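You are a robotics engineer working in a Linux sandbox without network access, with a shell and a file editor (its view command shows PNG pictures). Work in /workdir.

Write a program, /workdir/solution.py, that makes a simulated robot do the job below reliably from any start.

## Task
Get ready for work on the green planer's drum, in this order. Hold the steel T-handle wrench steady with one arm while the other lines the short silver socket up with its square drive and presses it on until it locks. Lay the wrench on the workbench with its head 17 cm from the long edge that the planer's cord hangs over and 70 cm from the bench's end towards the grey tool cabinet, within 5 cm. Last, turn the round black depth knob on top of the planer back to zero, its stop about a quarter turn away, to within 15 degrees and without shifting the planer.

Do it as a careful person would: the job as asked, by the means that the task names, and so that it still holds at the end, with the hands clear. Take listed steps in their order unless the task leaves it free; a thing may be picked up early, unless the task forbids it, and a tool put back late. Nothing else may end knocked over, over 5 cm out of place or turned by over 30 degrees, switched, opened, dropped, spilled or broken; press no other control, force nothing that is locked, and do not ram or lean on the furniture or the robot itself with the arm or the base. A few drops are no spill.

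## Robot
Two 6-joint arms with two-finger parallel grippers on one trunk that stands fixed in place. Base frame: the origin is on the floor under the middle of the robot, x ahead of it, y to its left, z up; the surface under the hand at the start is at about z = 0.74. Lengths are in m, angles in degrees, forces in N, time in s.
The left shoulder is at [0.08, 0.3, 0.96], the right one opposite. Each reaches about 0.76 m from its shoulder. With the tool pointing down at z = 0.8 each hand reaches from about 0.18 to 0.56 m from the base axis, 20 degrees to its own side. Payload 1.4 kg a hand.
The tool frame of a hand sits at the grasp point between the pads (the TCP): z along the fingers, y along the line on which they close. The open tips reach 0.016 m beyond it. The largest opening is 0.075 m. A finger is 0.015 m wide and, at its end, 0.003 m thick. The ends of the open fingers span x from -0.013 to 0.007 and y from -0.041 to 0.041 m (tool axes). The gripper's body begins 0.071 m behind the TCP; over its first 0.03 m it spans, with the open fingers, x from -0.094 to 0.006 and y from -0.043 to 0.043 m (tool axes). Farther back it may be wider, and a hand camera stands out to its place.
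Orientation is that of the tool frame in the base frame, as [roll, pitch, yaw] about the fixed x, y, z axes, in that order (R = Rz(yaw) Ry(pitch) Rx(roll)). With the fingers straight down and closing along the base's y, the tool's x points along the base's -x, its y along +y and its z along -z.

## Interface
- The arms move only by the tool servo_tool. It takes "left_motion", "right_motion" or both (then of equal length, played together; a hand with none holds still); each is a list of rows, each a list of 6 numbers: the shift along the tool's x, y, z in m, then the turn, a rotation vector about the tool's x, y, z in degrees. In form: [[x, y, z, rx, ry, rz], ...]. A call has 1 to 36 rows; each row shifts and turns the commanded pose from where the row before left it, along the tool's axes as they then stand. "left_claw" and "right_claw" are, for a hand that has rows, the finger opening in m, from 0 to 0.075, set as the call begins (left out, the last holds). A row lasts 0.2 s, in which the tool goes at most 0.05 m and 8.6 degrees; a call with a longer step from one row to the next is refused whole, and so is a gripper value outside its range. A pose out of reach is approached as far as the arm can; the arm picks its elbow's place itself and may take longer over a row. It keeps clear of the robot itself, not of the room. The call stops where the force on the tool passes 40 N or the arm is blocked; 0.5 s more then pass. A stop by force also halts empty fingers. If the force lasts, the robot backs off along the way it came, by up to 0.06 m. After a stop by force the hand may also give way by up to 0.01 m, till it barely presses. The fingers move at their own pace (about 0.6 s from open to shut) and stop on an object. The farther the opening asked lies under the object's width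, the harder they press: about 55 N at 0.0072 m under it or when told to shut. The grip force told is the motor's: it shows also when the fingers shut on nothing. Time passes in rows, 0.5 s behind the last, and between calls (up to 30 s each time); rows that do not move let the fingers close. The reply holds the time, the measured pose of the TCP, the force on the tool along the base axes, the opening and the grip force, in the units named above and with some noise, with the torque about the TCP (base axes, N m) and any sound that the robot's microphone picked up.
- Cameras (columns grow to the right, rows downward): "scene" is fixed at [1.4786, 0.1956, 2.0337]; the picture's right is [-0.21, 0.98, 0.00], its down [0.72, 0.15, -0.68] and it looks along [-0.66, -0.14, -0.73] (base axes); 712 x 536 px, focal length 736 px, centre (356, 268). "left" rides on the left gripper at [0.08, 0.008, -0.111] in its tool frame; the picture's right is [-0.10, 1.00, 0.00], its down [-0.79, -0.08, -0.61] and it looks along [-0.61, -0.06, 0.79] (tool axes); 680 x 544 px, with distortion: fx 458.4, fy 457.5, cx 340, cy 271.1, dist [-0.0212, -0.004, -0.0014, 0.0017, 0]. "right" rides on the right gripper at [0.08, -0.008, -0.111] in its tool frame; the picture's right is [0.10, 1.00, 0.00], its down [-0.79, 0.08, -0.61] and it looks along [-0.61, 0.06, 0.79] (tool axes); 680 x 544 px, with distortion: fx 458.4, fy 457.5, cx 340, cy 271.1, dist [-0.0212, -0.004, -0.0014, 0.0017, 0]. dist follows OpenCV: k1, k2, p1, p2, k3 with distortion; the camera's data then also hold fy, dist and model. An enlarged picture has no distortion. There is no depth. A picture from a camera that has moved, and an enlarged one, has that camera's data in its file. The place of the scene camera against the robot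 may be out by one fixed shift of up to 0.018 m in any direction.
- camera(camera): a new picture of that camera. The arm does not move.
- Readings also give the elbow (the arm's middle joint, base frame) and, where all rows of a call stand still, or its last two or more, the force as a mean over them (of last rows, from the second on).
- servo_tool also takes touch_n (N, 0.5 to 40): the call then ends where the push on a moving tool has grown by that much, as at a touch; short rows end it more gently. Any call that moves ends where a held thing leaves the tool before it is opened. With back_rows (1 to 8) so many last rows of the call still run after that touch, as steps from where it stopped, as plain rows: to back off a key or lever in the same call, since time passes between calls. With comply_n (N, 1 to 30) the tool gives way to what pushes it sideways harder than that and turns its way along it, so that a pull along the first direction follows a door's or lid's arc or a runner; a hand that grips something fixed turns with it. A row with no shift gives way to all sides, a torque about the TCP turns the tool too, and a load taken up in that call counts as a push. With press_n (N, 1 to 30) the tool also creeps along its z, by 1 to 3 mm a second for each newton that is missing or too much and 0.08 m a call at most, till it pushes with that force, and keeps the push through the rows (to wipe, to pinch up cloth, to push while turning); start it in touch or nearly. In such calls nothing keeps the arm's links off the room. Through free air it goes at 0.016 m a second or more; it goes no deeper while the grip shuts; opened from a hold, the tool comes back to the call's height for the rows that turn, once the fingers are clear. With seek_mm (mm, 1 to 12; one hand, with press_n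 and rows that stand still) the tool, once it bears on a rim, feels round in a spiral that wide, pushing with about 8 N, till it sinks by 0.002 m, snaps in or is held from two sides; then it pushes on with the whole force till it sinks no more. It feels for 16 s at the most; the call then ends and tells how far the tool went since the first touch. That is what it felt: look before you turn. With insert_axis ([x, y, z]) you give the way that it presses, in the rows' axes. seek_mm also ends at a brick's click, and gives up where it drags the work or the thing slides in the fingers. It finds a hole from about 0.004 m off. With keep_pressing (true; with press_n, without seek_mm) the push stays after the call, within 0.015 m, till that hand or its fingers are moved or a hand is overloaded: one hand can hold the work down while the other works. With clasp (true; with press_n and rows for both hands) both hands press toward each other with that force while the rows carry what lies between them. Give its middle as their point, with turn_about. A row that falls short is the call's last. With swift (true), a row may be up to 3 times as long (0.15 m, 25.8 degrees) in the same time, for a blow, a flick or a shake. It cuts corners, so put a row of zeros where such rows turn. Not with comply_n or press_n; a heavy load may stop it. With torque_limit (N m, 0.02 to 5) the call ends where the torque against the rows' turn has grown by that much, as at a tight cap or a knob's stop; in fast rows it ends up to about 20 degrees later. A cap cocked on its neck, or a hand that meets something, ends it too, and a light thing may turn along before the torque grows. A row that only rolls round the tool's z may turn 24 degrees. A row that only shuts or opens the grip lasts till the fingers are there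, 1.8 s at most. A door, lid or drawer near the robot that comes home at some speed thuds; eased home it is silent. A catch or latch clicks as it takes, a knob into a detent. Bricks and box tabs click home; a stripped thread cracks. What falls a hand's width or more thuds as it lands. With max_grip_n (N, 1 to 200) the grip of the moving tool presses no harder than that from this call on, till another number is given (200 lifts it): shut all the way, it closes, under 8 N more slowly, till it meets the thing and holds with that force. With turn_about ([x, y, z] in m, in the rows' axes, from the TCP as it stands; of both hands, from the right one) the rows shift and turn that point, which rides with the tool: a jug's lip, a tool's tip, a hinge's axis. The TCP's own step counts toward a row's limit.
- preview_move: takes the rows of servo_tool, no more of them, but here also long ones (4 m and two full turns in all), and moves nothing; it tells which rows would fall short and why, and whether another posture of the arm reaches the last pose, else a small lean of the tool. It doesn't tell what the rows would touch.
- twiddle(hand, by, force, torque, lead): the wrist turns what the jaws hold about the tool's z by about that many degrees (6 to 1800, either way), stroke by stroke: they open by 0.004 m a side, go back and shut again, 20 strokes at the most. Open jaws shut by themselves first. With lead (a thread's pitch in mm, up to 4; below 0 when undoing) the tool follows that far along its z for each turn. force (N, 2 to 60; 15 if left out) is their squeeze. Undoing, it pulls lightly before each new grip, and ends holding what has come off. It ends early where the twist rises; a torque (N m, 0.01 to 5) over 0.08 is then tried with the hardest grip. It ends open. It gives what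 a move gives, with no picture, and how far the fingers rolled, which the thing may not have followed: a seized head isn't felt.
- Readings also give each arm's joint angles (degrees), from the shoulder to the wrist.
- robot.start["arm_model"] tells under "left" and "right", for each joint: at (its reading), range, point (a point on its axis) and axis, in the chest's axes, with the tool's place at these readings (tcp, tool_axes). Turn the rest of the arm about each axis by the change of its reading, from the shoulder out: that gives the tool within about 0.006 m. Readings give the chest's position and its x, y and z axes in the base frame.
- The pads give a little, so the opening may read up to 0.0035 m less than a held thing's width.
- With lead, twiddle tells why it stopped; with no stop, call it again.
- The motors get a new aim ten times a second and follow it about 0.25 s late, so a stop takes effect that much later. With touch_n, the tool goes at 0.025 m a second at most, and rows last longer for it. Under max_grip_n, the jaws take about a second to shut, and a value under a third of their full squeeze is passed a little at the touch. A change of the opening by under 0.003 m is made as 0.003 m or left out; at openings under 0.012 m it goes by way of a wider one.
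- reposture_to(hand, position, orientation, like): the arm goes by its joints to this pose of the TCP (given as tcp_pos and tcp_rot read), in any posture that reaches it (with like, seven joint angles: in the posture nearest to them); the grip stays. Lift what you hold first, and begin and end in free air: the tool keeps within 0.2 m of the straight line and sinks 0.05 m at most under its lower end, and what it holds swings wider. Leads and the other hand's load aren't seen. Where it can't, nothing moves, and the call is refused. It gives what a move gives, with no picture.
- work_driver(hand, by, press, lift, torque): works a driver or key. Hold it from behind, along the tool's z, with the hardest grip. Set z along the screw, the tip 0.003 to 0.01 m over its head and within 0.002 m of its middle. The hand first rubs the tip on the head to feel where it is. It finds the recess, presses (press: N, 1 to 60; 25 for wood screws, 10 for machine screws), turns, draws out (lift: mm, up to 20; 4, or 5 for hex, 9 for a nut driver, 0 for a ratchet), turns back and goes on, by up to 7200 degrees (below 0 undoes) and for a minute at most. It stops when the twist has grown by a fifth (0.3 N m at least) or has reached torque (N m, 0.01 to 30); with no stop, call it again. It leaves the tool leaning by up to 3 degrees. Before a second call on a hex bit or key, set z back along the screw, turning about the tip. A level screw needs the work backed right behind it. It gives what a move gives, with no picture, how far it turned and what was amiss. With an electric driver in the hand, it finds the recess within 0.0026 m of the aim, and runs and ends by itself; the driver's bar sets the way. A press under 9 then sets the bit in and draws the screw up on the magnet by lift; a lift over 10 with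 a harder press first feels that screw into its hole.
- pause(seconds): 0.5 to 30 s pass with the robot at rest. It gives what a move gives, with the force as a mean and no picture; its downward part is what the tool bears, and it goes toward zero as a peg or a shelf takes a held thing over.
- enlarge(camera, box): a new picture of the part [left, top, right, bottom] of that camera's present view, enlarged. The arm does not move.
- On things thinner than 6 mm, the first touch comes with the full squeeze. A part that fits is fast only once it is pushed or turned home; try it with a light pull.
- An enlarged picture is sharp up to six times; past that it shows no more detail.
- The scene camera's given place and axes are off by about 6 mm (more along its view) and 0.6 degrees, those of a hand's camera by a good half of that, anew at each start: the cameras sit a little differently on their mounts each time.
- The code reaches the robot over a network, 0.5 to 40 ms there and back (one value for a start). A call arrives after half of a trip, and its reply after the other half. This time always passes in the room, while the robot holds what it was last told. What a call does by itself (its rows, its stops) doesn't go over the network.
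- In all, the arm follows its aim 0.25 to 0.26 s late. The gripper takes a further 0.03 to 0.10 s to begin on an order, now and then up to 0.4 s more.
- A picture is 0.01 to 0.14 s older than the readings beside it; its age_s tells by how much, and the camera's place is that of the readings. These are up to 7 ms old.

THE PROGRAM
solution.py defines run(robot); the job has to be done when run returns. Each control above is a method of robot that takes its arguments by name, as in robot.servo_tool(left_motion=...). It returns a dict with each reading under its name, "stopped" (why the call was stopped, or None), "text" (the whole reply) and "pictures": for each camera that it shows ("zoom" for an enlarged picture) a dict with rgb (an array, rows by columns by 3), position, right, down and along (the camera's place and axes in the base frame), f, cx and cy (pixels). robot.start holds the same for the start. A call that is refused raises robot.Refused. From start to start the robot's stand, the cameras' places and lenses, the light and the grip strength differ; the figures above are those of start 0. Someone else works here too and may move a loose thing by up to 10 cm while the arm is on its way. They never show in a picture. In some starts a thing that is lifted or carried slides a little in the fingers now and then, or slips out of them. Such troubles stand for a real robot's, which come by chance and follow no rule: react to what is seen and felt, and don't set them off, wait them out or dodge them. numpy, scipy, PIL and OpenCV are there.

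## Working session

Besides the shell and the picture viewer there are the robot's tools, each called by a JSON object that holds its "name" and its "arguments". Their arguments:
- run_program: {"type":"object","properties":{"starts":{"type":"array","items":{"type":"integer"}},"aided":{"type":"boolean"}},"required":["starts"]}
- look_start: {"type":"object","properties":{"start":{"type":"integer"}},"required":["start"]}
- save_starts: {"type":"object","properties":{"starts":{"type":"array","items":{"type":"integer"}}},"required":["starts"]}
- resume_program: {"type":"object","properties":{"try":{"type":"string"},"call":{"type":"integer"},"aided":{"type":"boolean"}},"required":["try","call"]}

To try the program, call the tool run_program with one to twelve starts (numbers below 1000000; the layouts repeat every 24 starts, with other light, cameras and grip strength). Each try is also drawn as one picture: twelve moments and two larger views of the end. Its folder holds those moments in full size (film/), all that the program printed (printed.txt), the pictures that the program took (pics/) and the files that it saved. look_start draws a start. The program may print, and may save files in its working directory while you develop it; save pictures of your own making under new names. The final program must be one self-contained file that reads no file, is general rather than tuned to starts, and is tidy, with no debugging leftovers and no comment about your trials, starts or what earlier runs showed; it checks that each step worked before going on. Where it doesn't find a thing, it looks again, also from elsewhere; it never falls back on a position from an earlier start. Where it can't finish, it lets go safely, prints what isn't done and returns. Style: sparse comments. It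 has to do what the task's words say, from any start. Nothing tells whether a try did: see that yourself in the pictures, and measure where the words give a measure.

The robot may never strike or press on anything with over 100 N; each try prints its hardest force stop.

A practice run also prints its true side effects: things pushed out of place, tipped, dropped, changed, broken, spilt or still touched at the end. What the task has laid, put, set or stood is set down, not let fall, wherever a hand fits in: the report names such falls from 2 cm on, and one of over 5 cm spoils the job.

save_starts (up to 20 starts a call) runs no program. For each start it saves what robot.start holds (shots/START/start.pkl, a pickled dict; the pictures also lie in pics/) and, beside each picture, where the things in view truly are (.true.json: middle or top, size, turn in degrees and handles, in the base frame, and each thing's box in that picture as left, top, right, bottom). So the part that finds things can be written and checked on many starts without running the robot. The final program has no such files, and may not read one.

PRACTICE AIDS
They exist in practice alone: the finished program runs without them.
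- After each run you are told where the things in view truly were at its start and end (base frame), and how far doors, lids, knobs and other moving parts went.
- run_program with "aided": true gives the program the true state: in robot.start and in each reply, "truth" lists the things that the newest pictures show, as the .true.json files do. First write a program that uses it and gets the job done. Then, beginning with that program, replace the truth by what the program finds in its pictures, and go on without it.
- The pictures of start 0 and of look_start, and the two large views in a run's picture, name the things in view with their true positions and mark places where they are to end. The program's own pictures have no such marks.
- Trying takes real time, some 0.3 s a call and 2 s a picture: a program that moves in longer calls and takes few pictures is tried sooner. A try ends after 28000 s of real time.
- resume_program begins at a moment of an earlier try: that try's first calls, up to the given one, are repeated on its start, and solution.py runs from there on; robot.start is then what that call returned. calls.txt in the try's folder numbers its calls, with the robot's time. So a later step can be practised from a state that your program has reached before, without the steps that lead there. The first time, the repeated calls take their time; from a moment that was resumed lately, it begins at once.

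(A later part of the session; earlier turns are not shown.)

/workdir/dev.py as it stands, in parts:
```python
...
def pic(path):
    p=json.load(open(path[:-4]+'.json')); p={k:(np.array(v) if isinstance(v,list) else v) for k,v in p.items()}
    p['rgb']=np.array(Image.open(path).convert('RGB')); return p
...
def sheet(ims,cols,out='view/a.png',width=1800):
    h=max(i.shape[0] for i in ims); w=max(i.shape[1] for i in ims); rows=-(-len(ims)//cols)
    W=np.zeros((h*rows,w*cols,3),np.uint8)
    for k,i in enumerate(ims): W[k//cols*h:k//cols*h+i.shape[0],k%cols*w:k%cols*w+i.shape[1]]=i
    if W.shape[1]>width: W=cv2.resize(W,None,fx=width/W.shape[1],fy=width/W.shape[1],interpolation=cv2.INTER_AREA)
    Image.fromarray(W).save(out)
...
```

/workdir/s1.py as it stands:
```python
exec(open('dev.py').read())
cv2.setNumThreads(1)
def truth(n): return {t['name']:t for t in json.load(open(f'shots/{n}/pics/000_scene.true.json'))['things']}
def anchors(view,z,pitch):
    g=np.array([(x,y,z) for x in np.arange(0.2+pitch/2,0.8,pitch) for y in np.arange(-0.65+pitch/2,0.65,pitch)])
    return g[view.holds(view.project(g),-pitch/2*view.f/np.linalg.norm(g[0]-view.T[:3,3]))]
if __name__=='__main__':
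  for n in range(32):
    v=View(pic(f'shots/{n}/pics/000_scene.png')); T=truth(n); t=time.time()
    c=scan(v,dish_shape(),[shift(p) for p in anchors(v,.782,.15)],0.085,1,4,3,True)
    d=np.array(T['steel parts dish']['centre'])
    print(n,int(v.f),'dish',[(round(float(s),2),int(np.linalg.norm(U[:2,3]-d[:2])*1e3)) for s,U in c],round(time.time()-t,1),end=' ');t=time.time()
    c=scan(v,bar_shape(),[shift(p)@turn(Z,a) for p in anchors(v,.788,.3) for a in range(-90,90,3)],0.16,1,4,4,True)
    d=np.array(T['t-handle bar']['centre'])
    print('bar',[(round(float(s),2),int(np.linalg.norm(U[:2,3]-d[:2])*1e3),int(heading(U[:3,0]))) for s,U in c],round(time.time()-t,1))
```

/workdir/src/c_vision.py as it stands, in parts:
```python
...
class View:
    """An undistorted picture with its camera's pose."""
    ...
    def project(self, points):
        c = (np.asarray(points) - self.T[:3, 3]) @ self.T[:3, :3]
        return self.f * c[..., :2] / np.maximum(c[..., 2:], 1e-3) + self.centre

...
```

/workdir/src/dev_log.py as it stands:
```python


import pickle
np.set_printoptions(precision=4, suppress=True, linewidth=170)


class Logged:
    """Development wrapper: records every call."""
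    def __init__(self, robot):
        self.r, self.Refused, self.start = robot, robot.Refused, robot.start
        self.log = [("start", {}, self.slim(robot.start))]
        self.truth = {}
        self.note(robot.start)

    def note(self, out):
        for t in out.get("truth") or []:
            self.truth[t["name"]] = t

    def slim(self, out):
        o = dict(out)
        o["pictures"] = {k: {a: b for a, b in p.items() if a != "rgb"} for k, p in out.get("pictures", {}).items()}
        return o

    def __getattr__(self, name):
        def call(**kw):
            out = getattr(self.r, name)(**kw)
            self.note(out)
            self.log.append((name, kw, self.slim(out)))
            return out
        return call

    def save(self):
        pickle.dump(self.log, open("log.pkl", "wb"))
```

View /workdir/view/a.png

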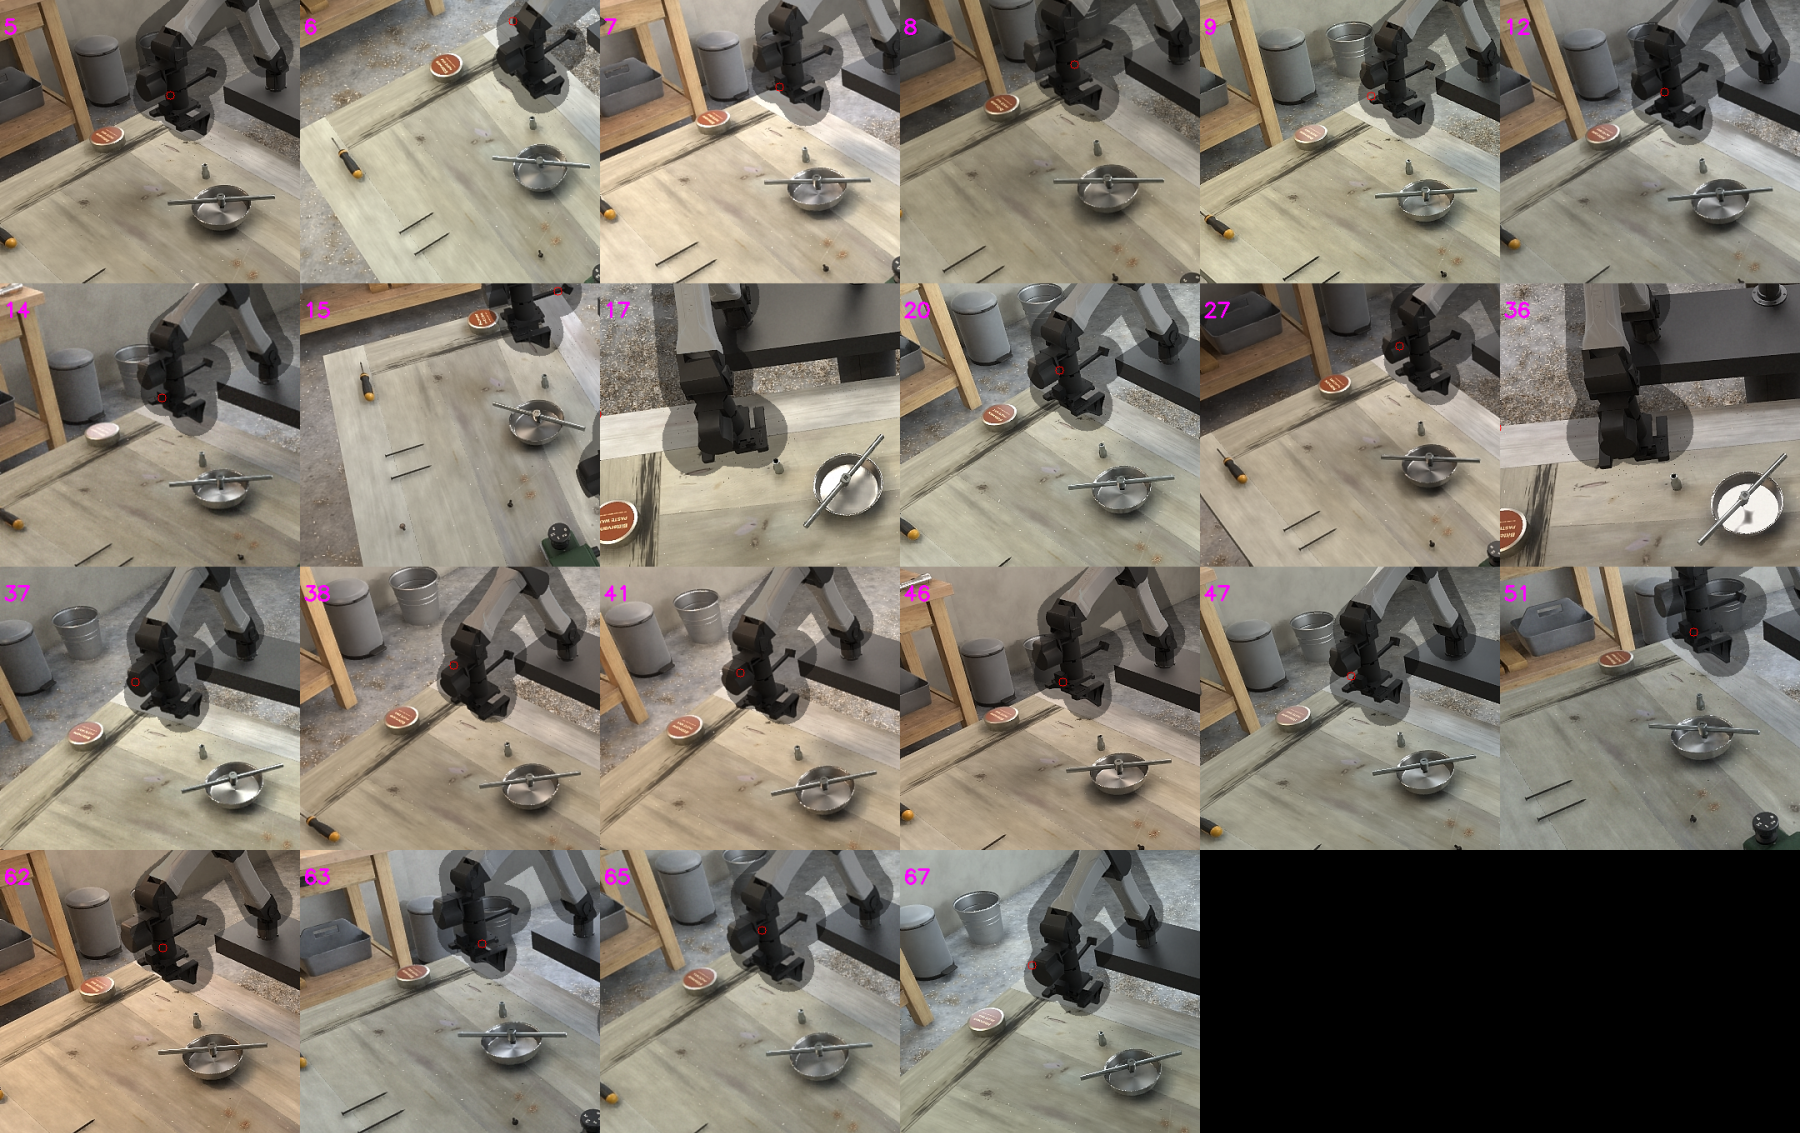

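```bash
cd /workdir; cat > src/x_exp2.py <<'E'


def zoom(robot, view, camera, points, margin):
    pixels = view.project(points)
    r = margin * view.f / np.linalg.norm(np.asarray(points) - view.T[:3, 3], axis=1, keepdims=True)
    low, high = (pixels - r).min(0), (pixels + r).max(0)
    half = np.clip(((high - low) / view.size).max(), 1 / 6, 1) * view.size / 2
    middle = np.clip((low + high) / 2, half, view.size - half)
    return View(robot.enlarge(camera=camera, box=np.r_[middle - half, middle + half].round().astype(int).tolist())["pictures"]["zoom"])


def run(robot):
    robot = Logged(robot)
    v = View(robot.start['pictures']['scene'])
    T = dict(robot.truth)
    d = np.array(T['steel parts dish']['centre'])
    zoom(robot, v, 'scene', [d + [-0.03, -0.06, 0.02]], 0.18)
    zoom(robot, v, 'scene', [d + [0.074, 0.5, 0.06]], 0.17)
    robot.save()
E
cat src/a_geom.py src/b_body.py src/c_vision.py src/d_shapes.py src/dev_log.py src/x_exp2.py > solution.py; python -m py_compile solution.py
```

```text
(no output)
```

{"name": "run_program", "arguments": {"starts": [3,4,5,6,7,8,9,10,12,15,17,24], "aided": true}}

```text
start 3: the program ran to its end; ended at 0 s after 2 calls; force stops 0; side effects: none; picture: runs/017_start3/film.png
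truly, at the start (base frame, m): sliding t-handle middle [0.543, -0.157, 0.781], turned -45.0 degrees; workbench middle top [0.55, 0.03, 0.74], turned -90.0 degrees; planer depth knob middle [0.633, 0.222, 0.814], turned to 90.0 degrees (shut 0.0, open 240.0); ten millimetre socket middle [0.47, -0.3, 0.762], turned -90.0 degrees; try square middle [0.381, 0.384, 0.744], turned 48.0 degrees; t-handle bar middle [0.543, -0.154, 0.788], slid to -0.0 (shut 0.115, open -0.111); steel parts dish middle [0.55, -0.15, 0.761], turned -90.0 degrees; electric planer middle [0.624, 0.358, 0.813], turned -89.0 degrees; planer front shoe middle [0.633, 0.228, 0.744], slid to 0.0007 (shut 0.0, open 0.002); wax tin lid middle [0.55, -0.65, 0.767], turned -90.0 degrees; wax tin middle [0.55, -0.65, 0.755], turned -90.0 degrees; clamp bolt middle [0.698, 0.049, 0.745], turned -64.0 degrees
truly, at the end (base frame, m): sliding t-handle middle [0.543, -0.157, 0.781], turned -45.0 degrees; workbench middle top [0.55, 0.03, 0.74], turned -90.0 degrees; planer depth knob middle [0.633, 0.222, 0.814], turned to 90.0 degrees (shut 0.0, open 240.0); ten millimetre socket middle [0.47, -0.3, 0.762], turned -90.0 degrees; try square middle [0.381, 0.384, 0.744], turned 48.0 degrees; t-handle bar middle [0.543, -0.154, 0.788], slid to -0.0 (shut 0.115, open -0.111); steel parts dish middle [0.55, -0.15, 0.761], turned -90.0 degrees; electric planer middle [0.624, 0.358, 0.813], turned -89.0 degrees; planer front shoe middle [0.633, 0.228, 0.744], slid to 0.0007 (shut 0.0, open 0.002); wax tin lid middle [0.55, -0.65, 0.767], turned -90.0 degrees; wax tin middle [0.55, -0.65, 0.755], turned -90.0 degrees; clamp bolt middle [0.698, 0.049, 0.745], turned -64.0 degrees
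truly, parts that move: planer depth knob turns from 0 (shut) to 240 (open) degrees: 90 at the start, 90 to 90 on the way, 90 at the end; t-handle bar slides from 115 (shut) to -111 (open) mm: -0 at the start, -0 to -0 on the way, -0 at the end; planer front shoe slides from 0 (shut) to 2 (open) mm: 0.7 at the start, 0.7 to 0.7 on the way, 0.7 at the end

start 4: the program ran to its end; ended at 0 s after 2 calls; force stops 0; side effects: none; picture: runs/017_start4/film.png
truly, at the start (base frame, m): sliding t-handle middle [0.543, -0.107, 0.781], turned -45.0 degrees; workbench middle top [0.55, 0.08, 0.74], turned -90.0 degrees; planer depth knob middle [0.631, 0.272, 0.814], turned to 90.0 degrees (shut 0.0, open 240.0); ten millimetre socket middle [0.47, -0.25, 0.762], turned -90.0 degrees; try square middle [0.381, 0.434, 0.744], turned 48.0 degrees; t-handle bar middle [0.543, -0.104, 0.788], slid to -0.0 (shut 0.115, open -0.111); planer front shoe middle [0.631, 0.278, 0.744], slid to 0.0007 (shut 0.0, open 0.002); electric planer middle [0.625, 0.409, 0.813], turned -90.0 degrees; steel parts dish middle [0.55, -0.1, 0.761], turned -90.0 degrees; wax tin lid middle [0.55, -0.6, 0.767], turned -90.0 degrees; wax tin middle [0.55, -0.6, 0.755], turned -90.0 degrees; clamp bolt middle [0.698, 0.099, 0.745], turned -64.0 degrees
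truly, at the end (base frame, m): sliding t-handle middle [0.543, -0.107, 0.781], turned -45.0 degrees; workbench middle top [0.55, 0.08, 0.74], turned -90.0 degrees; planer depth knob middle [0.631, 0.272, 0.814], turned to 90.0 degrees (shut 0.0, open 240.0); ten millimetre socket middle [0.47, -0.25, 0.762], turned -90.0 degrees; try square middle [0.381, 0.434, 0.744], turned 48.0 degrees; t-handle bar middle [0.543, -0.104, 0.788], slid to -0.0 (shut 0.115, open -0.111); planer front shoe middle [0.631, 0.278, 0.744], slid to 0.0007 (shut 0.0, open 0.002); electric planer middle [0.625, 0.409, 0.813], turned -90.0 degrees; steel parts dish middle [0.55, -0.1, 0.761], turned -90.0 degrees; wax tin lid middle [0.55, -0.6, 0.767], turned -90.0 degrees; wax tin middle [0.55, -0.6, 0.755], turned -90.0 degrees; clamp bolt middle [0.698, 0.099, 0.745], turned -64.0 degrees
truly, parts that move: planer depth knob turns from 0 (shut) to 240 (open) degrees: 90 at the start, 90 to 90 on the way, 90 at the end; t-handle bar slides from 115 (shut) to -111 (open) mm: -0 at the start, -0 to -0 on the way, -0 at the end; planer front shoe slides from 0 (shut) to 2 (open) mm: 0.7 at the start, 0.7 to 0.7 on the way, 0.7 at the end

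start 5: the program ran to its end; ended at 0 s after 2 calls; force stops 0; side effects: none; picture: runs/017_start5/film.png
truly, at the start (base frame, m): sliding t-handle middle [0.493, -0.107, 0.781], turned -45.0 degrees; workbench middle top [0.5, 0.08, 0.74], turned -90.0 degrees; planer depth knob middle [0.583, 0.272, 0.814], turned to 90.0 degrees (shut 0.0, open 240.0); ten millimetre socket middle [0.42, -0.25, 0.762], turned -90.0 degrees; try square middle [0.331, 0.434, 0.744], turned 48.0 degrees; planer front shoe middle [0.583, 0.278, 0.744], slid to 0.0007 (shut 0.0, open 0.002); electric planer middle [0.575, 0.408, 0.813], turned -89.0 degrees; t-handle bar middle [0.493, -0.104, 0.788], slid to -0.0 (shut 0.115, open -0.111); steel parts dish middle [0.5, -0.1, 0.761], turned -90.0 degrees; wax tin lid middle [0.5, -0.6, 0.767], turned -90.0 degrees; wax tin middle [0.5, -0.6, 0.755], turned -90.0 degrees; clamp bolt middle [0.648, 0.099, 0.745], turned -64.0 degrees
truly, at the end (base frame, m): sliding t-handle middle [0.493, -0.107, 0.781], turned -45.0 degrees; workbench middle top [0.5, 0.08, 0.74], turned -90.0 degrees; planer depth knob middle [0.583, 0.272, 0.814], turned to 90.0 degrees (shut 0.0, open 240.0); ten millimetre socket middle [0.42, -0.25, 0.762], turned -90.0 degrees; try square middle [0.331, 0.434, 0.744], turned 48.0 degrees; planer front shoe middle [0.583, 0.278, 0.744], slid to 0.0007 (shut 0.0, open 0.002); electric planer middle [0.575, 0.408, 0.813], turned -89.0 degrees; t-handle bar middle [0.493, -0.104, 0.788], slid to -0.0 (shut 0.115, open -0.111); steel parts dish middle [0.5, -0.1, 0.761], turned -90.0 degrees; wax tin lid middle [0.5, -0.6, 0.767], turned -90.0 degrees; wax tin middle [0.5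, -0.6, 0.755], turned -90.0 degrees; clamp bolt middle [0.648, 0.099, 0.745], turned -64.0 degrees
truly, parts that move: planer depth knob turns from 0 (shut) to 240 (open) degrees: 90 at the start, 90 to 90 on the way, 90 at the end; planer front shoe slides from 0 (shut) to 2 (open) mm: 0.7 at the start, 0.7 to 0.7 on the way, 0.7 at the end; t-handle bar slides from 115 (shut) to -111 (open) mm: -0 at the start, -0 to -0 on the way, -0 at the end

start 6: the program ran to its end; ended at 0 s after 2 calls; force stops 0; side effects: none; picture: runs/017_start6/film.png
truly, at the start (base frame, m): sliding t-handle middle [0.543, -0.157, 0.781], turned -45.0 degrees; workbench middle top [0.55, 0.03, 0.74], turned -90.0 degrees; planer depth knob middle [0.633, 0.222, 0.814], turned to 90.0 degrees (shut 0.0, open 240.0); ten millimetre socket middle [0.47, -0.3, 0.762], turned -90.0 degrees; try square middle [0.381, 0.384, 0.744], turned 48.0 degrees; t-handle bar middle [0.543, -0.154, 0.788], slid to -0.0 (shut 0.115, open -0.111); steel parts dish middle [0.55, -0.15, 0.761], turned -90.0 degrees; electric planer middle [0.624, 0.358, 0.813], turned -89.0 degrees; planer front shoe middle [0.633, 0.228, 0.744], slid to 0.0007 (shut 0.0, open 0.002); wax tin lid middle [0.55, -0.65, 0.767], turned -90.0 degrees; wax tin middle [0.55, -0.65, 0.755], turned -90.0 degrees; clamp bolt middle [0.698, 0.049, 0.745], turned -64.0 degrees
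truly, at the end (base frame, m): sliding t-handle middle [0.543, -0.157, 0.781], turned -45.0 degrees; workbench middle top [0.55, 0.03, 0.74], turned -90.0 degrees; planer depth knob middle [0.633, 0.222, 0.814], turned to 90.0 degrees (shut 0.0, open 240.0); ten millimetre socket middle [0.47, -0.3, 0.762], turned -90.0 degrees; try square middle [0.381, 0.384, 0.744], turned 48.0 degrees; t-handle bar middle [0.543, -0.154, 0.788], slid to -0.0 (shut 0.115, open -0.111); steel parts dish middle [0.55, -0.15, 0.761], turned -90.0 degrees; electric planer middle [0.624, 0.358, 0.813], turned -89.0 degrees; planer front shoe middle [0.633, 0.228, 0.744], slid to 0.0007 (shut 0.0, open 0.002); wax tin lid middle [0.55, -0.65, 0.767], turned -90.0 degrees; wax tin middle [0.55, -0.65, 0.755], turned -90.0 degrees; clamp bolt middle [0.698, 0.049, 0.745], turned -64.0 degrees
truly, parts that move: planer depth knob turns from 0 (shut) to 240 (open) degrees: 90 at the start, 90 to 90 on the way, 90 at the end; t-handle bar slides from 115 (shut) to -111 (open) mm: -0 at the start, -0 to -0 on the way, -0 at the end; planer front shoe slides from 0 (shut) to 2 (open) mm: 0.7 at the start, 0.7 to 0.7 on the way, 0.7 at the end

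start 7: the program ran to its end; ended at 0 s after 2 calls; force stops 0; side effects: none; picture: runs/017_start7/film.png
truly, at the start (base frame, m): sliding t-handle middle [0.543, -0.107, 0.781], turned -45.0 degrees; workbench middle top [0.55, 0.08, 0.74], turned -90.0 degrees; planer depth knob middle [0.631, 0.272, 0.814], turned to 90.0 degrees (shut 0.0, open 240.0); ten millimetre socket middle [0.47, -0.25, 0.762], turned -90.0 degrees; try square middle [0.381, 0.434, 0.744], turned 48.0 degrees; t-handle bar middle [0.543, -0.104, 0.788], slid to -0.0 (shut 0.115, open -0.111); planer front shoe middle [0.631, 0.278, 0.744], slid to 0.0007 (shut 0.0, open 0.002); electric planer middle [0.625, 0.409, 0.813], turned -90.0 degrees; steel parts dish middle [0.55, -0.1, 0.761], turned -90.0 degrees; wax tin lid middle [0.55, -0.6, 0.767], turned -90.0 degrees; wax tin middle [0.55, -0.6, 0.755], turned -90.0 degrees; clamp bolt middle [0.698, 0.099, 0.745], turned -64.0 degrees
truly, at the end (base frame, m): sliding t-handle middle [0.543, -0.107, 0.781], turned -45.0 degrees; workbench middle top [0.55, 0.08, 0.74], turned -90.0 degrees; planer depth knob middle [0.631, 0.272, 0.814], turned to 90.0 degrees (shut 0.0, open 240.0); ten millimetre socket middle [0.47, -0.25, 0.762], turned -90.0 degrees; try square middle [0.381, 0.434, 0.744], turned 48.0 degrees; t-handle bar middle [0.543, -0.104, 0.788], slid to -0.0 (shut 0.115, open -0.111); planer front shoe middle [0.631, 0.278, 0.744], slid to 0.0007 (shut 0.0, open 0.002); electric planer middle [0.625, 0.409, 0.813], turned -90.0 degrees; steel parts dish middle [0.55, -0.1, 0.761], turned -90.0 degrees; wax tin lid middle [0.55, -0.6, 0.767], turned -90.0 degrees; wax tin middle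 [0.55, -0.6, 0.755], turned -90.0 degrees; clamp bolt middle [0.698, 0.099, 0.745], turned -64.0 degrees
truly, parts that move: planer depth knob turns from 0 (shut) to 240 (open) degrees: 90 at the start, 90 to 90 on the way, 90 at the end; t-handle bar slides from 115 (shut) to -111 (open) mm: -0 at the start, -0 to -0 on the way, -0 at the end; planer front shoe slides from 0 (shut) to 2 (open) mm: 0.7 at the start, 0.7 to 0.7 on the way, 0.7 at the end

start 8: the program ran to its end; ended at 0 s after 2 calls; force stops 0; side effects: none; picture: runs/017_start8/film.png
truly, at the start (base frame, m): sliding t-handle middle [0.493, -0.107, 0.781], turned -45.0 degrees; workbench middle top [0.5, 0.08, 0.74], turned -90.0 degrees; planer depth knob middle [0.583, 0.272, 0.814], turned to 90.0 degrees (shut 0.0, open 240.0); ten millimetre socket middle [0.42, -0.25, 0.762], turned -90.0 degrees; try square middle [0.331, 0.434, 0.744], turned 48.0 degrees; planer front shoe middle [0.583, 0.278, 0.744], slid to 0.0007 (shut 0.0, open 0.002); t-handle bar middle [0.493, -0.104, 0.788], slid to -0.0 (shut 0.115, open -0.111); electric planer middle [0.575, 0.408, 0.813], turned -89.0 degrees; steel parts dish middle [0.5, -0.1, 0.761], turned -90.0 degrees; wax tin lid middle [0.5, -0.6, 0.767], turned -90.0 degrees; wax tin middle [0.5, -0.6, 0.755], turned -90.0 degrees; clamp bolt middle [0.648, 0.099, 0.745], turned -64.0 degrees
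truly, at the end (base frame, m): sliding t-handle middle [0.493, -0.107, 0.781], turned -45.0 degrees; workbench middle top [0.5, 0.08, 0.74], turned -90.0 degrees; planer depth knob middle [0.583, 0.272, 0.814], turned to 90.0 degrees (shut 0.0, open 240.0); ten millimetre socket middle [0.42, -0.25, 0.762], turned -90.0 degrees; try square middle [0.331, 0.434, 0.744], turned 48.0 degrees; planer front shoe middle [0.583, 0.278, 0.744], slid to 0.0007 (shut 0.0, open 0.002); t-handle bar middle [0.493, -0.104, 0.788], slid to -0.0 (shut 0.115, open -0.111); electric planer middle [0.575, 0.408, 0.813], turned -89.0 degrees; steel parts dish middle [0.5, -0.1, 0.761], turned -90.0 degrees; wax tin lid middle [0.5, -0.6, 0.767], turned -90.0 degrees; wax tin middle [0.5, -0.6, 0.755], turned -90.0 degrees; clamp bolt middle [0.648, 0.099, 0.745], turned -64.0 degrees
truly, parts that move: planer depth knob turns from 0 (shut) to 240 (open) degrees: 90 at the start, 90 to 90 on the way, 90 at the end; planer front shoe slides from 0 (shut) to 2 (open) mm: 0.7 at the start, 0.7 to 0.7 on the way, 0.7 at the end; t-handle bar slides from 115 (shut) to -111 (open) mm: -0 at the start, -0 to -0 on the way, -0 at the end

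start 9: the program ran to its end; ended at 0 s after 2 calls; force stops 0; side effects: none; picture: runs/017_start9/film.png
truly, at the start (base frame, m): sliding t-handle middle [0.543, -0.107, 0.781], turned -45.0 degrees; workbench middle top [0.55, 0.08, 0.74], turned -90.0 degrees; planer depth knob middle [0.631, 0.272, 0.814], turned to 90.0 degrees (shut 0.0, open 240.0); ten millimetre socket middle [0.47, -0.25, 0.762], turned -90.0 degrees; try square middle [0.381, 0.434, 0.744], turned 48.0 degrees; t-handle bar middle [0.543, -0.104, 0.788], slid to -0.0 (shut 0.115, open -0.111); planer front shoe middle [0.631, 0.278, 0.744], slid to 0.0007 (shut 0.0, open 0.002); electric planer middle [0.625, 0.409, 0.813], turned -90.0 degrees; steel parts dish middle [0.55, -0.1, 0.761], turned -90.0 degrees; wax tin lid middle [0.55, -0.6, 0.767], turned -90.0 degrees; wax tin middle [0.55, -0.6, 0.755], turned -90.0 degrees; clamp bolt middle [0.698, 0.099, 0.745], turned -64.0 degrees
truly, at the end (base frame, m): sliding t-handle middle [0.543, -0.107, 0.781], turned -45.0 degrees; workbench middle top [0.55, 0.08, 0.74], turned -90.0 degrees; planer depth knob middle [0.631, 0.272, 0.814], turned to 90.0 degrees (shut 0.0, open 240.0); ten millimetre socket middle [0.47, -0.25, 0.762], turned -90.0 degrees; try square middle [0.381, 0.434, 0.744], turned 48.0 degrees; t-handle bar middle [0.543, -0.104, 0.788], slid to -0.0 (shut 0.115, open -0.111); planer front shoe middle [0.631, 0.278, 0.744], slid to 0.0007 (shut 0.0, open 0.002); electric planer middle [0.625, 0.409, 0.813], turned -90.0 degrees; steel parts dish middle [0.55, -0.1, 0.761], turned -90.0 degrees; wax tin lid middle [0.55, -0.6, 0.767], turned -90.0 degrees; wax tin middle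 [0.55, -0.6, 0.755], turned -90.0 degrees; clamp bolt middle [0.698, 0.099, 0.745], turned -64.0 degrees
truly, parts that move: planer depth knob turns from 0 (shut) to 240 (open) degrees: 90 at the start, 90 to 90 on the way, 90 at the end; t-handle bar slides from 115 (shut) to -111 (open) mm: -0 at the start, -0 to -0 on the way, -0 at the end; planer front shoe slides from 0 (shut) to 2 (open) mm: 0.7 at the start, 0.7 to 0.7 on the way, 0.7 at the end

start 10: the program ran to its end; ended at 0 s after 2 calls; force stops 0; side effects: none; picture: runs/017_start10/film.png
truly, at the start (base frame, m): sliding t-handle middle [0.493, -0.107, 0.781], turned -45.0 degrees; workbench middle top [0.5, 0.08, 0.74], turned -90.0 degrees; planer depth knob middle [0.583, 0.272, 0.814], turned to 90.0 degrees (shut 0.0, open 240.0); ten millimetre socket middle [0.42, -0.25, 0.762], turned -90.0 degrees; try square middle [0.331, 0.434, 0.744], turned 48.0 degrees; planer front shoe middle [0.583, 0.278, 0.744], slid to 0.0007 (shut 0.0, open 0.002); electric planer middle [0.575, 0.408, 0.813], turned -89.0 degrees; t-handle bar middle [0.493, -0.104, 0.788], slid to -0.0 (shut 0.115, open -0.111); steel parts dish middle [0.5, -0.1, 0.761], turned -90.0 degrees; wax tin lid middle [0.5, -0.6, 0.767], turned -90.0 degrees; wax tin middle [0.5, -0.6, 0.755], turned -90.0 degrees; clamp bolt middle [0.648, 0.099, 0.745], turned -64.0 degrees
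truly, at the end (base frame, m): sliding t-handle middle [0.493, -0.107, 0.781], turned -45.0 degrees; workbench middle top [0.5, 0.08, 0.74], turned -90.0 degrees; planer depth knob middle [0.583, 0.272, 0.814], turned to 90.0 degrees (shut 0.0, open 240.0); ten millimetre socket middle [0.42, -0.25, 0.762], turned -90.0 degrees; try square middle [0.331, 0.434, 0.744], turned 48.0 degrees; planer front shoe middle [0.583, 0.278, 0.744], slid to 0.0007 (shut 0.0, open 0.002); electric planer middle [0.575, 0.408, 0.813], turned -89.0 degrees; t-handle bar middle [0.493, -0.104, 0.788], slid to -0.0 (shut 0.115, open -0.111); steel parts dish middle [0.5, -0.1, 0.761], turned -90.0 degrees; wax tin lid middle [0.5, -0.6, 0.767], turned -90.0 degrees; wax tin middle [0.5, -0.6, 0.755], turned -90.0 degrees; clamp bolt middle [0.648, 0.099, 0.745], turned -64.0 degrees
truly, parts that move: planer depth knob turns from 0 (shut) to 240 (open) degrees: 90 at the start, 90 to 90 on the way, 90 at the end; planer front shoe slides from 0 (shut) to 2 (open) mm: 0.7 at the start, 0.7 to 0.7 on the way, 0.7 at the end; t-handle bar slides from 115 (shut) to -111 (open) mm: -0 at the start, -0 to -0 on the way, -0 at the end

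start 12: the program ran to its end; ended at 0 s after 2 calls; force stops 0; side effects: none; picture: runs/017_start12/film.png
truly, at the start (base frame, m): sliding t-handle middle [0.493, -0.107, 0.781], turned -45.0 degrees; workbench middle top [0.5, 0.08, 0.74], turned -90.0 degrees; planer depth knob middle [0.583, 0.272, 0.814], turned to 90.0 degrees (shut 0.0, open 240.0); ten millimetre socket middle [0.42, -0.25, 0.762], turned -90.0 degrees; try square middle [0.331, 0.434, 0.744], turned 48.0 degrees; planer front shoe middle [0.583, 0.278, 0.744], slid to 0.0007 (shut 0.0, open 0.002); t-handle bar middle [0.493, -0.104, 0.788], slid to -0.0 (shut 0.115, open -0.111); electric planer middle [0.575, 0.408, 0.813], turned -89.0 degrees; steel parts dish middle [0.5, -0.1, 0.761], turned -90.0 degrees; wax tin lid middle [0.5, -0.6, 0.767], turned -90.0 degrees; wax tin middle [0.5, -0.6, 0.755], turned -90.0 degrees; clamp bolt middle [0.648, 0.099, 0.745], turned -64.0 degrees
truly, at the end (base frame, m): sliding t-handle middle [0.493, -0.107, 0.781], turned -45.0 degrees; workbench middle top [0.5, 0.08, 0.74], turned -90.0 degrees; planer depth knob middle [0.583, 0.272, 0.814], turned to 90.0 degrees (shut 0.0, open 240.0); ten millimetre socket middle [0.42, -0.25, 0.762], turned -90.0 degrees; try square middle [0.331, 0.434, 0.744], turned 48.0 degrees; planer front shoe middle [0.583, 0.278, 0.744], slid to 0.0007 (shut 0.0, open 0.002); t-handle bar middle [0.493, -0.104, 0.788], slid to -0.0 (shut 0.115, open -0.111); electric planer middle [0.575, 0.408, 0.813], turned -89.0 degrees; steel parts dish middle [0.5, -0.1, 0.761], turned -90.0 degrees; wax tin lid middle [0.5, -0.6, 0.767], turned -90.0 degrees; wax tin middle [0.5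, -0.6, 0.755], turned -90.0 degrees; clamp bolt middle [0.648, 0.099, 0.745], turned -64.0 degrees
truly, parts that move: planer depth knob turns from 0 (shut) to 240 (open) degrees: 90 at the start, 90 to 90 on the way, 90 at the end; planer front shoe slides from 0 (shut) to 2 (open) mm: 0.7 at the start, 0.7 to 0.7 on the way, 0.7 at the end; t-handle bar slides from 115 (shut) to -111 (open) mm: -0 at the start, -0 to -0 on the way, -0 at the end

start 15: the program ran to its end; ended at 0 s after 2 calls; force stops 0; side effects: none; picture: runs/017_start15/film.png
truly, at the start (base frame, m): sliding t-handle middle [0.493, -0.107, 0.781], turned -45.0 degrees; workbench middle top [0.5, 0.08, 0.74], turned -90.0 degrees; planer depth knob middle [0.583, 0.272, 0.814], turned to 90.0 degrees (shut 0.0, open 240.0); ten millimetre socket middle [0.42, -0.25, 0.762], turned -90.0 degrees; try square middle [0.331, 0.434, 0.744], turned 48.0 degrees; planer front shoe middle [0.583, 0.278, 0.744], slid to 0.0007 (shut 0.0, open 0.002); electric planer middle [0.575, 0.408, 0.813], turned -89.0 degrees; t-handle bar middle [0.493, -0.104, 0.788], slid to -0.0 (shut 0.115, open -0.111); steel parts dish middle [0.5, -0.1, 0.761], turned -90.0 degrees; wax tin lid middle [0.5, -0.6, 0.767], turned -90.0 degrees; wax tin middle [0.5, -0.6, 0.755], turned -90.0 degrees; clamp bolt middle [0.648, 0.099, 0.745], turned -64.0 degrees
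truly, at the end (base frame, m): sliding t-handle middle [0.493, -0.107, 0.781], turned -45.0 degrees; workbench middle top [0.5, 0.08, 0.74], turned -90.0 degrees; planer depth knob middle [0.583, 0.272, 0.814], turned to 90.0 degrees (shut 0.0, open 240.0); ten millimetre socket middle [0.42, -0.25, 0.762], turned -90.0 degrees; try square middle [0.331, 0.434, 0.744], turned 48.0 degrees; planer front shoe middle [0.583, 0.278, 0.744], slid to 0.0007 (shut 0.0, open 0.002); electric planer middle [0.575, 0.408, 0.813], turned -89.0 degrees; t-handle bar middle [0.493, -0.104, 0.788], slid to -0.0 (shut 0.115, open -0.111); steel parts dish middle [0.5, -0.1, 0.761], turned -90.0 degrees; wax tin lid middle [0.5, -0.6, 0.767], turned -90.0 degrees; wax tin middle [0.5, -0.6, 0.755], turned -90.0 degrees; clamp bolt middle [0.648, 0.099, 0.745], turned -64.0 degrees
truly, parts that move: planer depth knob turns from 0 (shut) to 240 (open) degrees: 90 at the start, 90 to 90 on the way, 90 at the end; planer front shoe slides from 0 (shut) to 2 (open) mm: 0.7 at the start, 0.7 to 0.7 on the way, 0.7 at the end; t-handle bar slides from 115 (shut) to -111 (open) mm: -0 at the start, -0 to -0 on the way, -0 at the end

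start 17: the program ran to its end; ended at 0 s after 2 calls; force stops 0; side effects: none; picture: runs/017_start17/film.png
truly, at the start (base frame, m): sliding t-handle middle [0.493, -0.107, 0.781], turned -45.0 degrees; workbench middle top [0.5, 0.08, 0.74], turned -90.0 degrees; planer depth knob middle [0.583, 0.272, 0.814], turned to 90.0 degrees (shut 0.0, open 240.0); ten millimetre socket middle [0.42, -0.25, 0.762], turned -90.0 degrees; try square middle [0.331, 0.434, 0.744], turned 48.0 degrees; planer front shoe middle [0.583, 0.278, 0.744], slid to 0.0007 (shut 0.0, open 0.002); electric planer middle [0.575, 0.408, 0.813], turned -89.0 degrees; t-handle bar middle [0.493, -0.104, 0.788], slid to -0.0 (shut 0.115, open -0.111); steel parts dish middle [0.5, -0.1, 0.761], turned -90.0 degrees; wax tin lid middle [0.5, -0.6, 0.767], turned -90.0 degrees; wax tin middle [0.5, -0.6, 0.755], turned -90.0 degrees; clamp bolt middle [0.648, 0.099, 0.745], turned -64.0 degrees
truly, at the end (base frame, m): sliding t-handle middle [0.493, -0.107, 0.781], turned -45.0 degrees; workbench middle top [0.5, 0.08, 0.74], turned -90.0 degrees; planer depth knob middle [0.583, 0.272, 0.814], turned to 90.0 degrees (shut 0.0, open 240.0); ten millimetre socket middle [0.42, -0.25, 0.762], turned -90.0 degrees; try square middle [0.331, 0.434, 0.744], turned 48.0 degrees; planer drum middle [0.582, 0.34, 0.765], turned to 1.4 degrees (shut 0.0, open 360.0); planer front shoe middle [0.583, 0.278, 0.744], slid to 0.0007 (shut 0.0, open 0.002); electric planer middle [0.575, 0.408, 0.813], turned -89.0 degrees; t-handle bar middle [0.493, -0.104, 0.788], slid to -0.0 (shut 0.115, open -0.111); steel parts dish middle [0.5, -0.1, 0.761], turned -90.0 degrees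; wax tin lid middle [0.5, -0.6, 0.767], turned -90.0 degrees; wax tin middle [0.5, -0.6, 0.755], turned -90.0 degrees; clamp bolt middle [0.648, 0.099, 0.745], turned -64.0 degrees
truly, parts that move: planer depth knob turns from 0 (shut) to 240 (open) degrees: 90 at the start, 90 to 90 on the way, 90 at the end; planer front shoe slides from 0 (shut) to 2 (open) mm: 0.7 at the start, 0.7 to 0.7 on the way, 0.7 at the end; t-handle bar slides from 115 (shut) to -111 (open) mm: -0 at the start, -0 to -0 on the way, -0 at the end; planer drum turns from 0 (shut) to 360 (open) degrees: 1.4 at the start, 1.4 to 1.4 on the way, 1.4 at the end

start 24: the program ran to its end; ended at 0 s after 2 calls; force stops 0; side effects: none; picture: runs/017_start24/film.png
truly, at the start (base frame, m): sliding t-handle middle [0.543, -0.157, 0.781], turned -45.0 degrees; workbench middle top [0.55, 0.03, 0.74], turned -90.0 degrees; planer depth knob middle [0.633, 0.222, 0.814], turned to 90.0 degrees (shut 0.0, open 240.0); ten millimetre socket middle [0.47, -0.3, 0.762], turned -90.0 degrees; try square middle [0.381, 0.384, 0.744], turned 48.0 degrees; t-handle bar middle [0.543, -0.154, 0.788], slid to -0.0 (shut 0.115, open -0.111); steel parts dish middle [0.55, -0.15, 0.761], turned -90.0 degrees; electric planer middle [0.624, 0.358, 0.813], turned -89.0 degrees; planer front shoe middle [0.633, 0.228, 0.744], slid to 0.0007 (shut 0.0, open 0.002); wax tin lid middle [0.55, -0.65, 0.767], turned -90.0 degrees; wax tin middle [0.55, -0.65, 0.755], turned -90.0 degrees; clamp bolt middle [0.698, 0.049, 0.745], turned -64.0 degrees
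truly, at the end (base frame, m): sliding t-handle middle [0.543, -0.157, 0.781], turned -45.0 degrees; workbench middle top [0.55, 0.03, 0.74], turned -90.0 degrees; planer depth knob middle [0.633, 0.222, 0.814], turned to 90.0 degrees (shut 0.0, open 240.0); ten millimetre socket middle [0.47, -0.3, 0.762], turned -90.0 degrees; try square middle [0.381, 0.384, 0.744], turned 48.0 degrees; t-handle bar middle [0.543, -0.154, 0.788], slid to -0.0 (shut 0.115, open -0.111); planer trigger middle [0.63, 0.367, 0.842], slid to -0.0 (shut 0.0, open 0.007); steel parts dish middle [0.55, -0.15, 0.761], turned -90.0 degrees; electric planer middle [0.624, 0.358, 0.813], turned -89.0 degrees; planer front shoe middle [0.633, 0.228, 0.744], slid to 0.0007 (shut 0.0, open 0.002); wax tin lid middle [0.55, -0.65, 0.767], turned -90.0 degrees; wax tin middle [0.55, -0.65, 0.755], turned -90.0 degrees; clamp bolt middle [0.698, 0.049, 0.745], turned -64.0 degrees
truly, parts that move: planer depth knob turns from 0 (shut) to 240 (open) degrees: 90 at the start, 90 to 90 on the way, 90 at the end; t-handle bar slides from 115 (shut) to -111 (open) mm: -0 at the start, -0 to -0 on the way, -0 at the end; planer front shoe slides from 0 (shut) to 2 (open) mm: 0.7 at the start, 0.7 to 0.7 on the way, 0.7 at the end; planer trigger slides from 0 (shut) to 7 (open) mm: -0 at the start, -0 to -0 on the way, -0 at the end
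```

```bash
cd /workdir; ls runs/017_start3/pics; cat > f1.py <<'E'
exec(open('s1.py').read().split("if __name__")[0])
ims=[]
for n in [3, 4, 5, 6, 7, 8, 9, 10, 12, 15, 17, 24]:
    fs=sorted(glob.glob(f'runs/017_start{n}/pics/*zoom.png'))
    ims.append(pic(fs[1])['rgb'])
sheet(ims,4,width=2000)
E
python f1.py
```

```text
000_left.json
000_left.png
000_right.json
000_right.png
000_scene.json
000_scene.png
001_zoom.json
001_zoom.png
002_zoom.json
002_zoom.png
```

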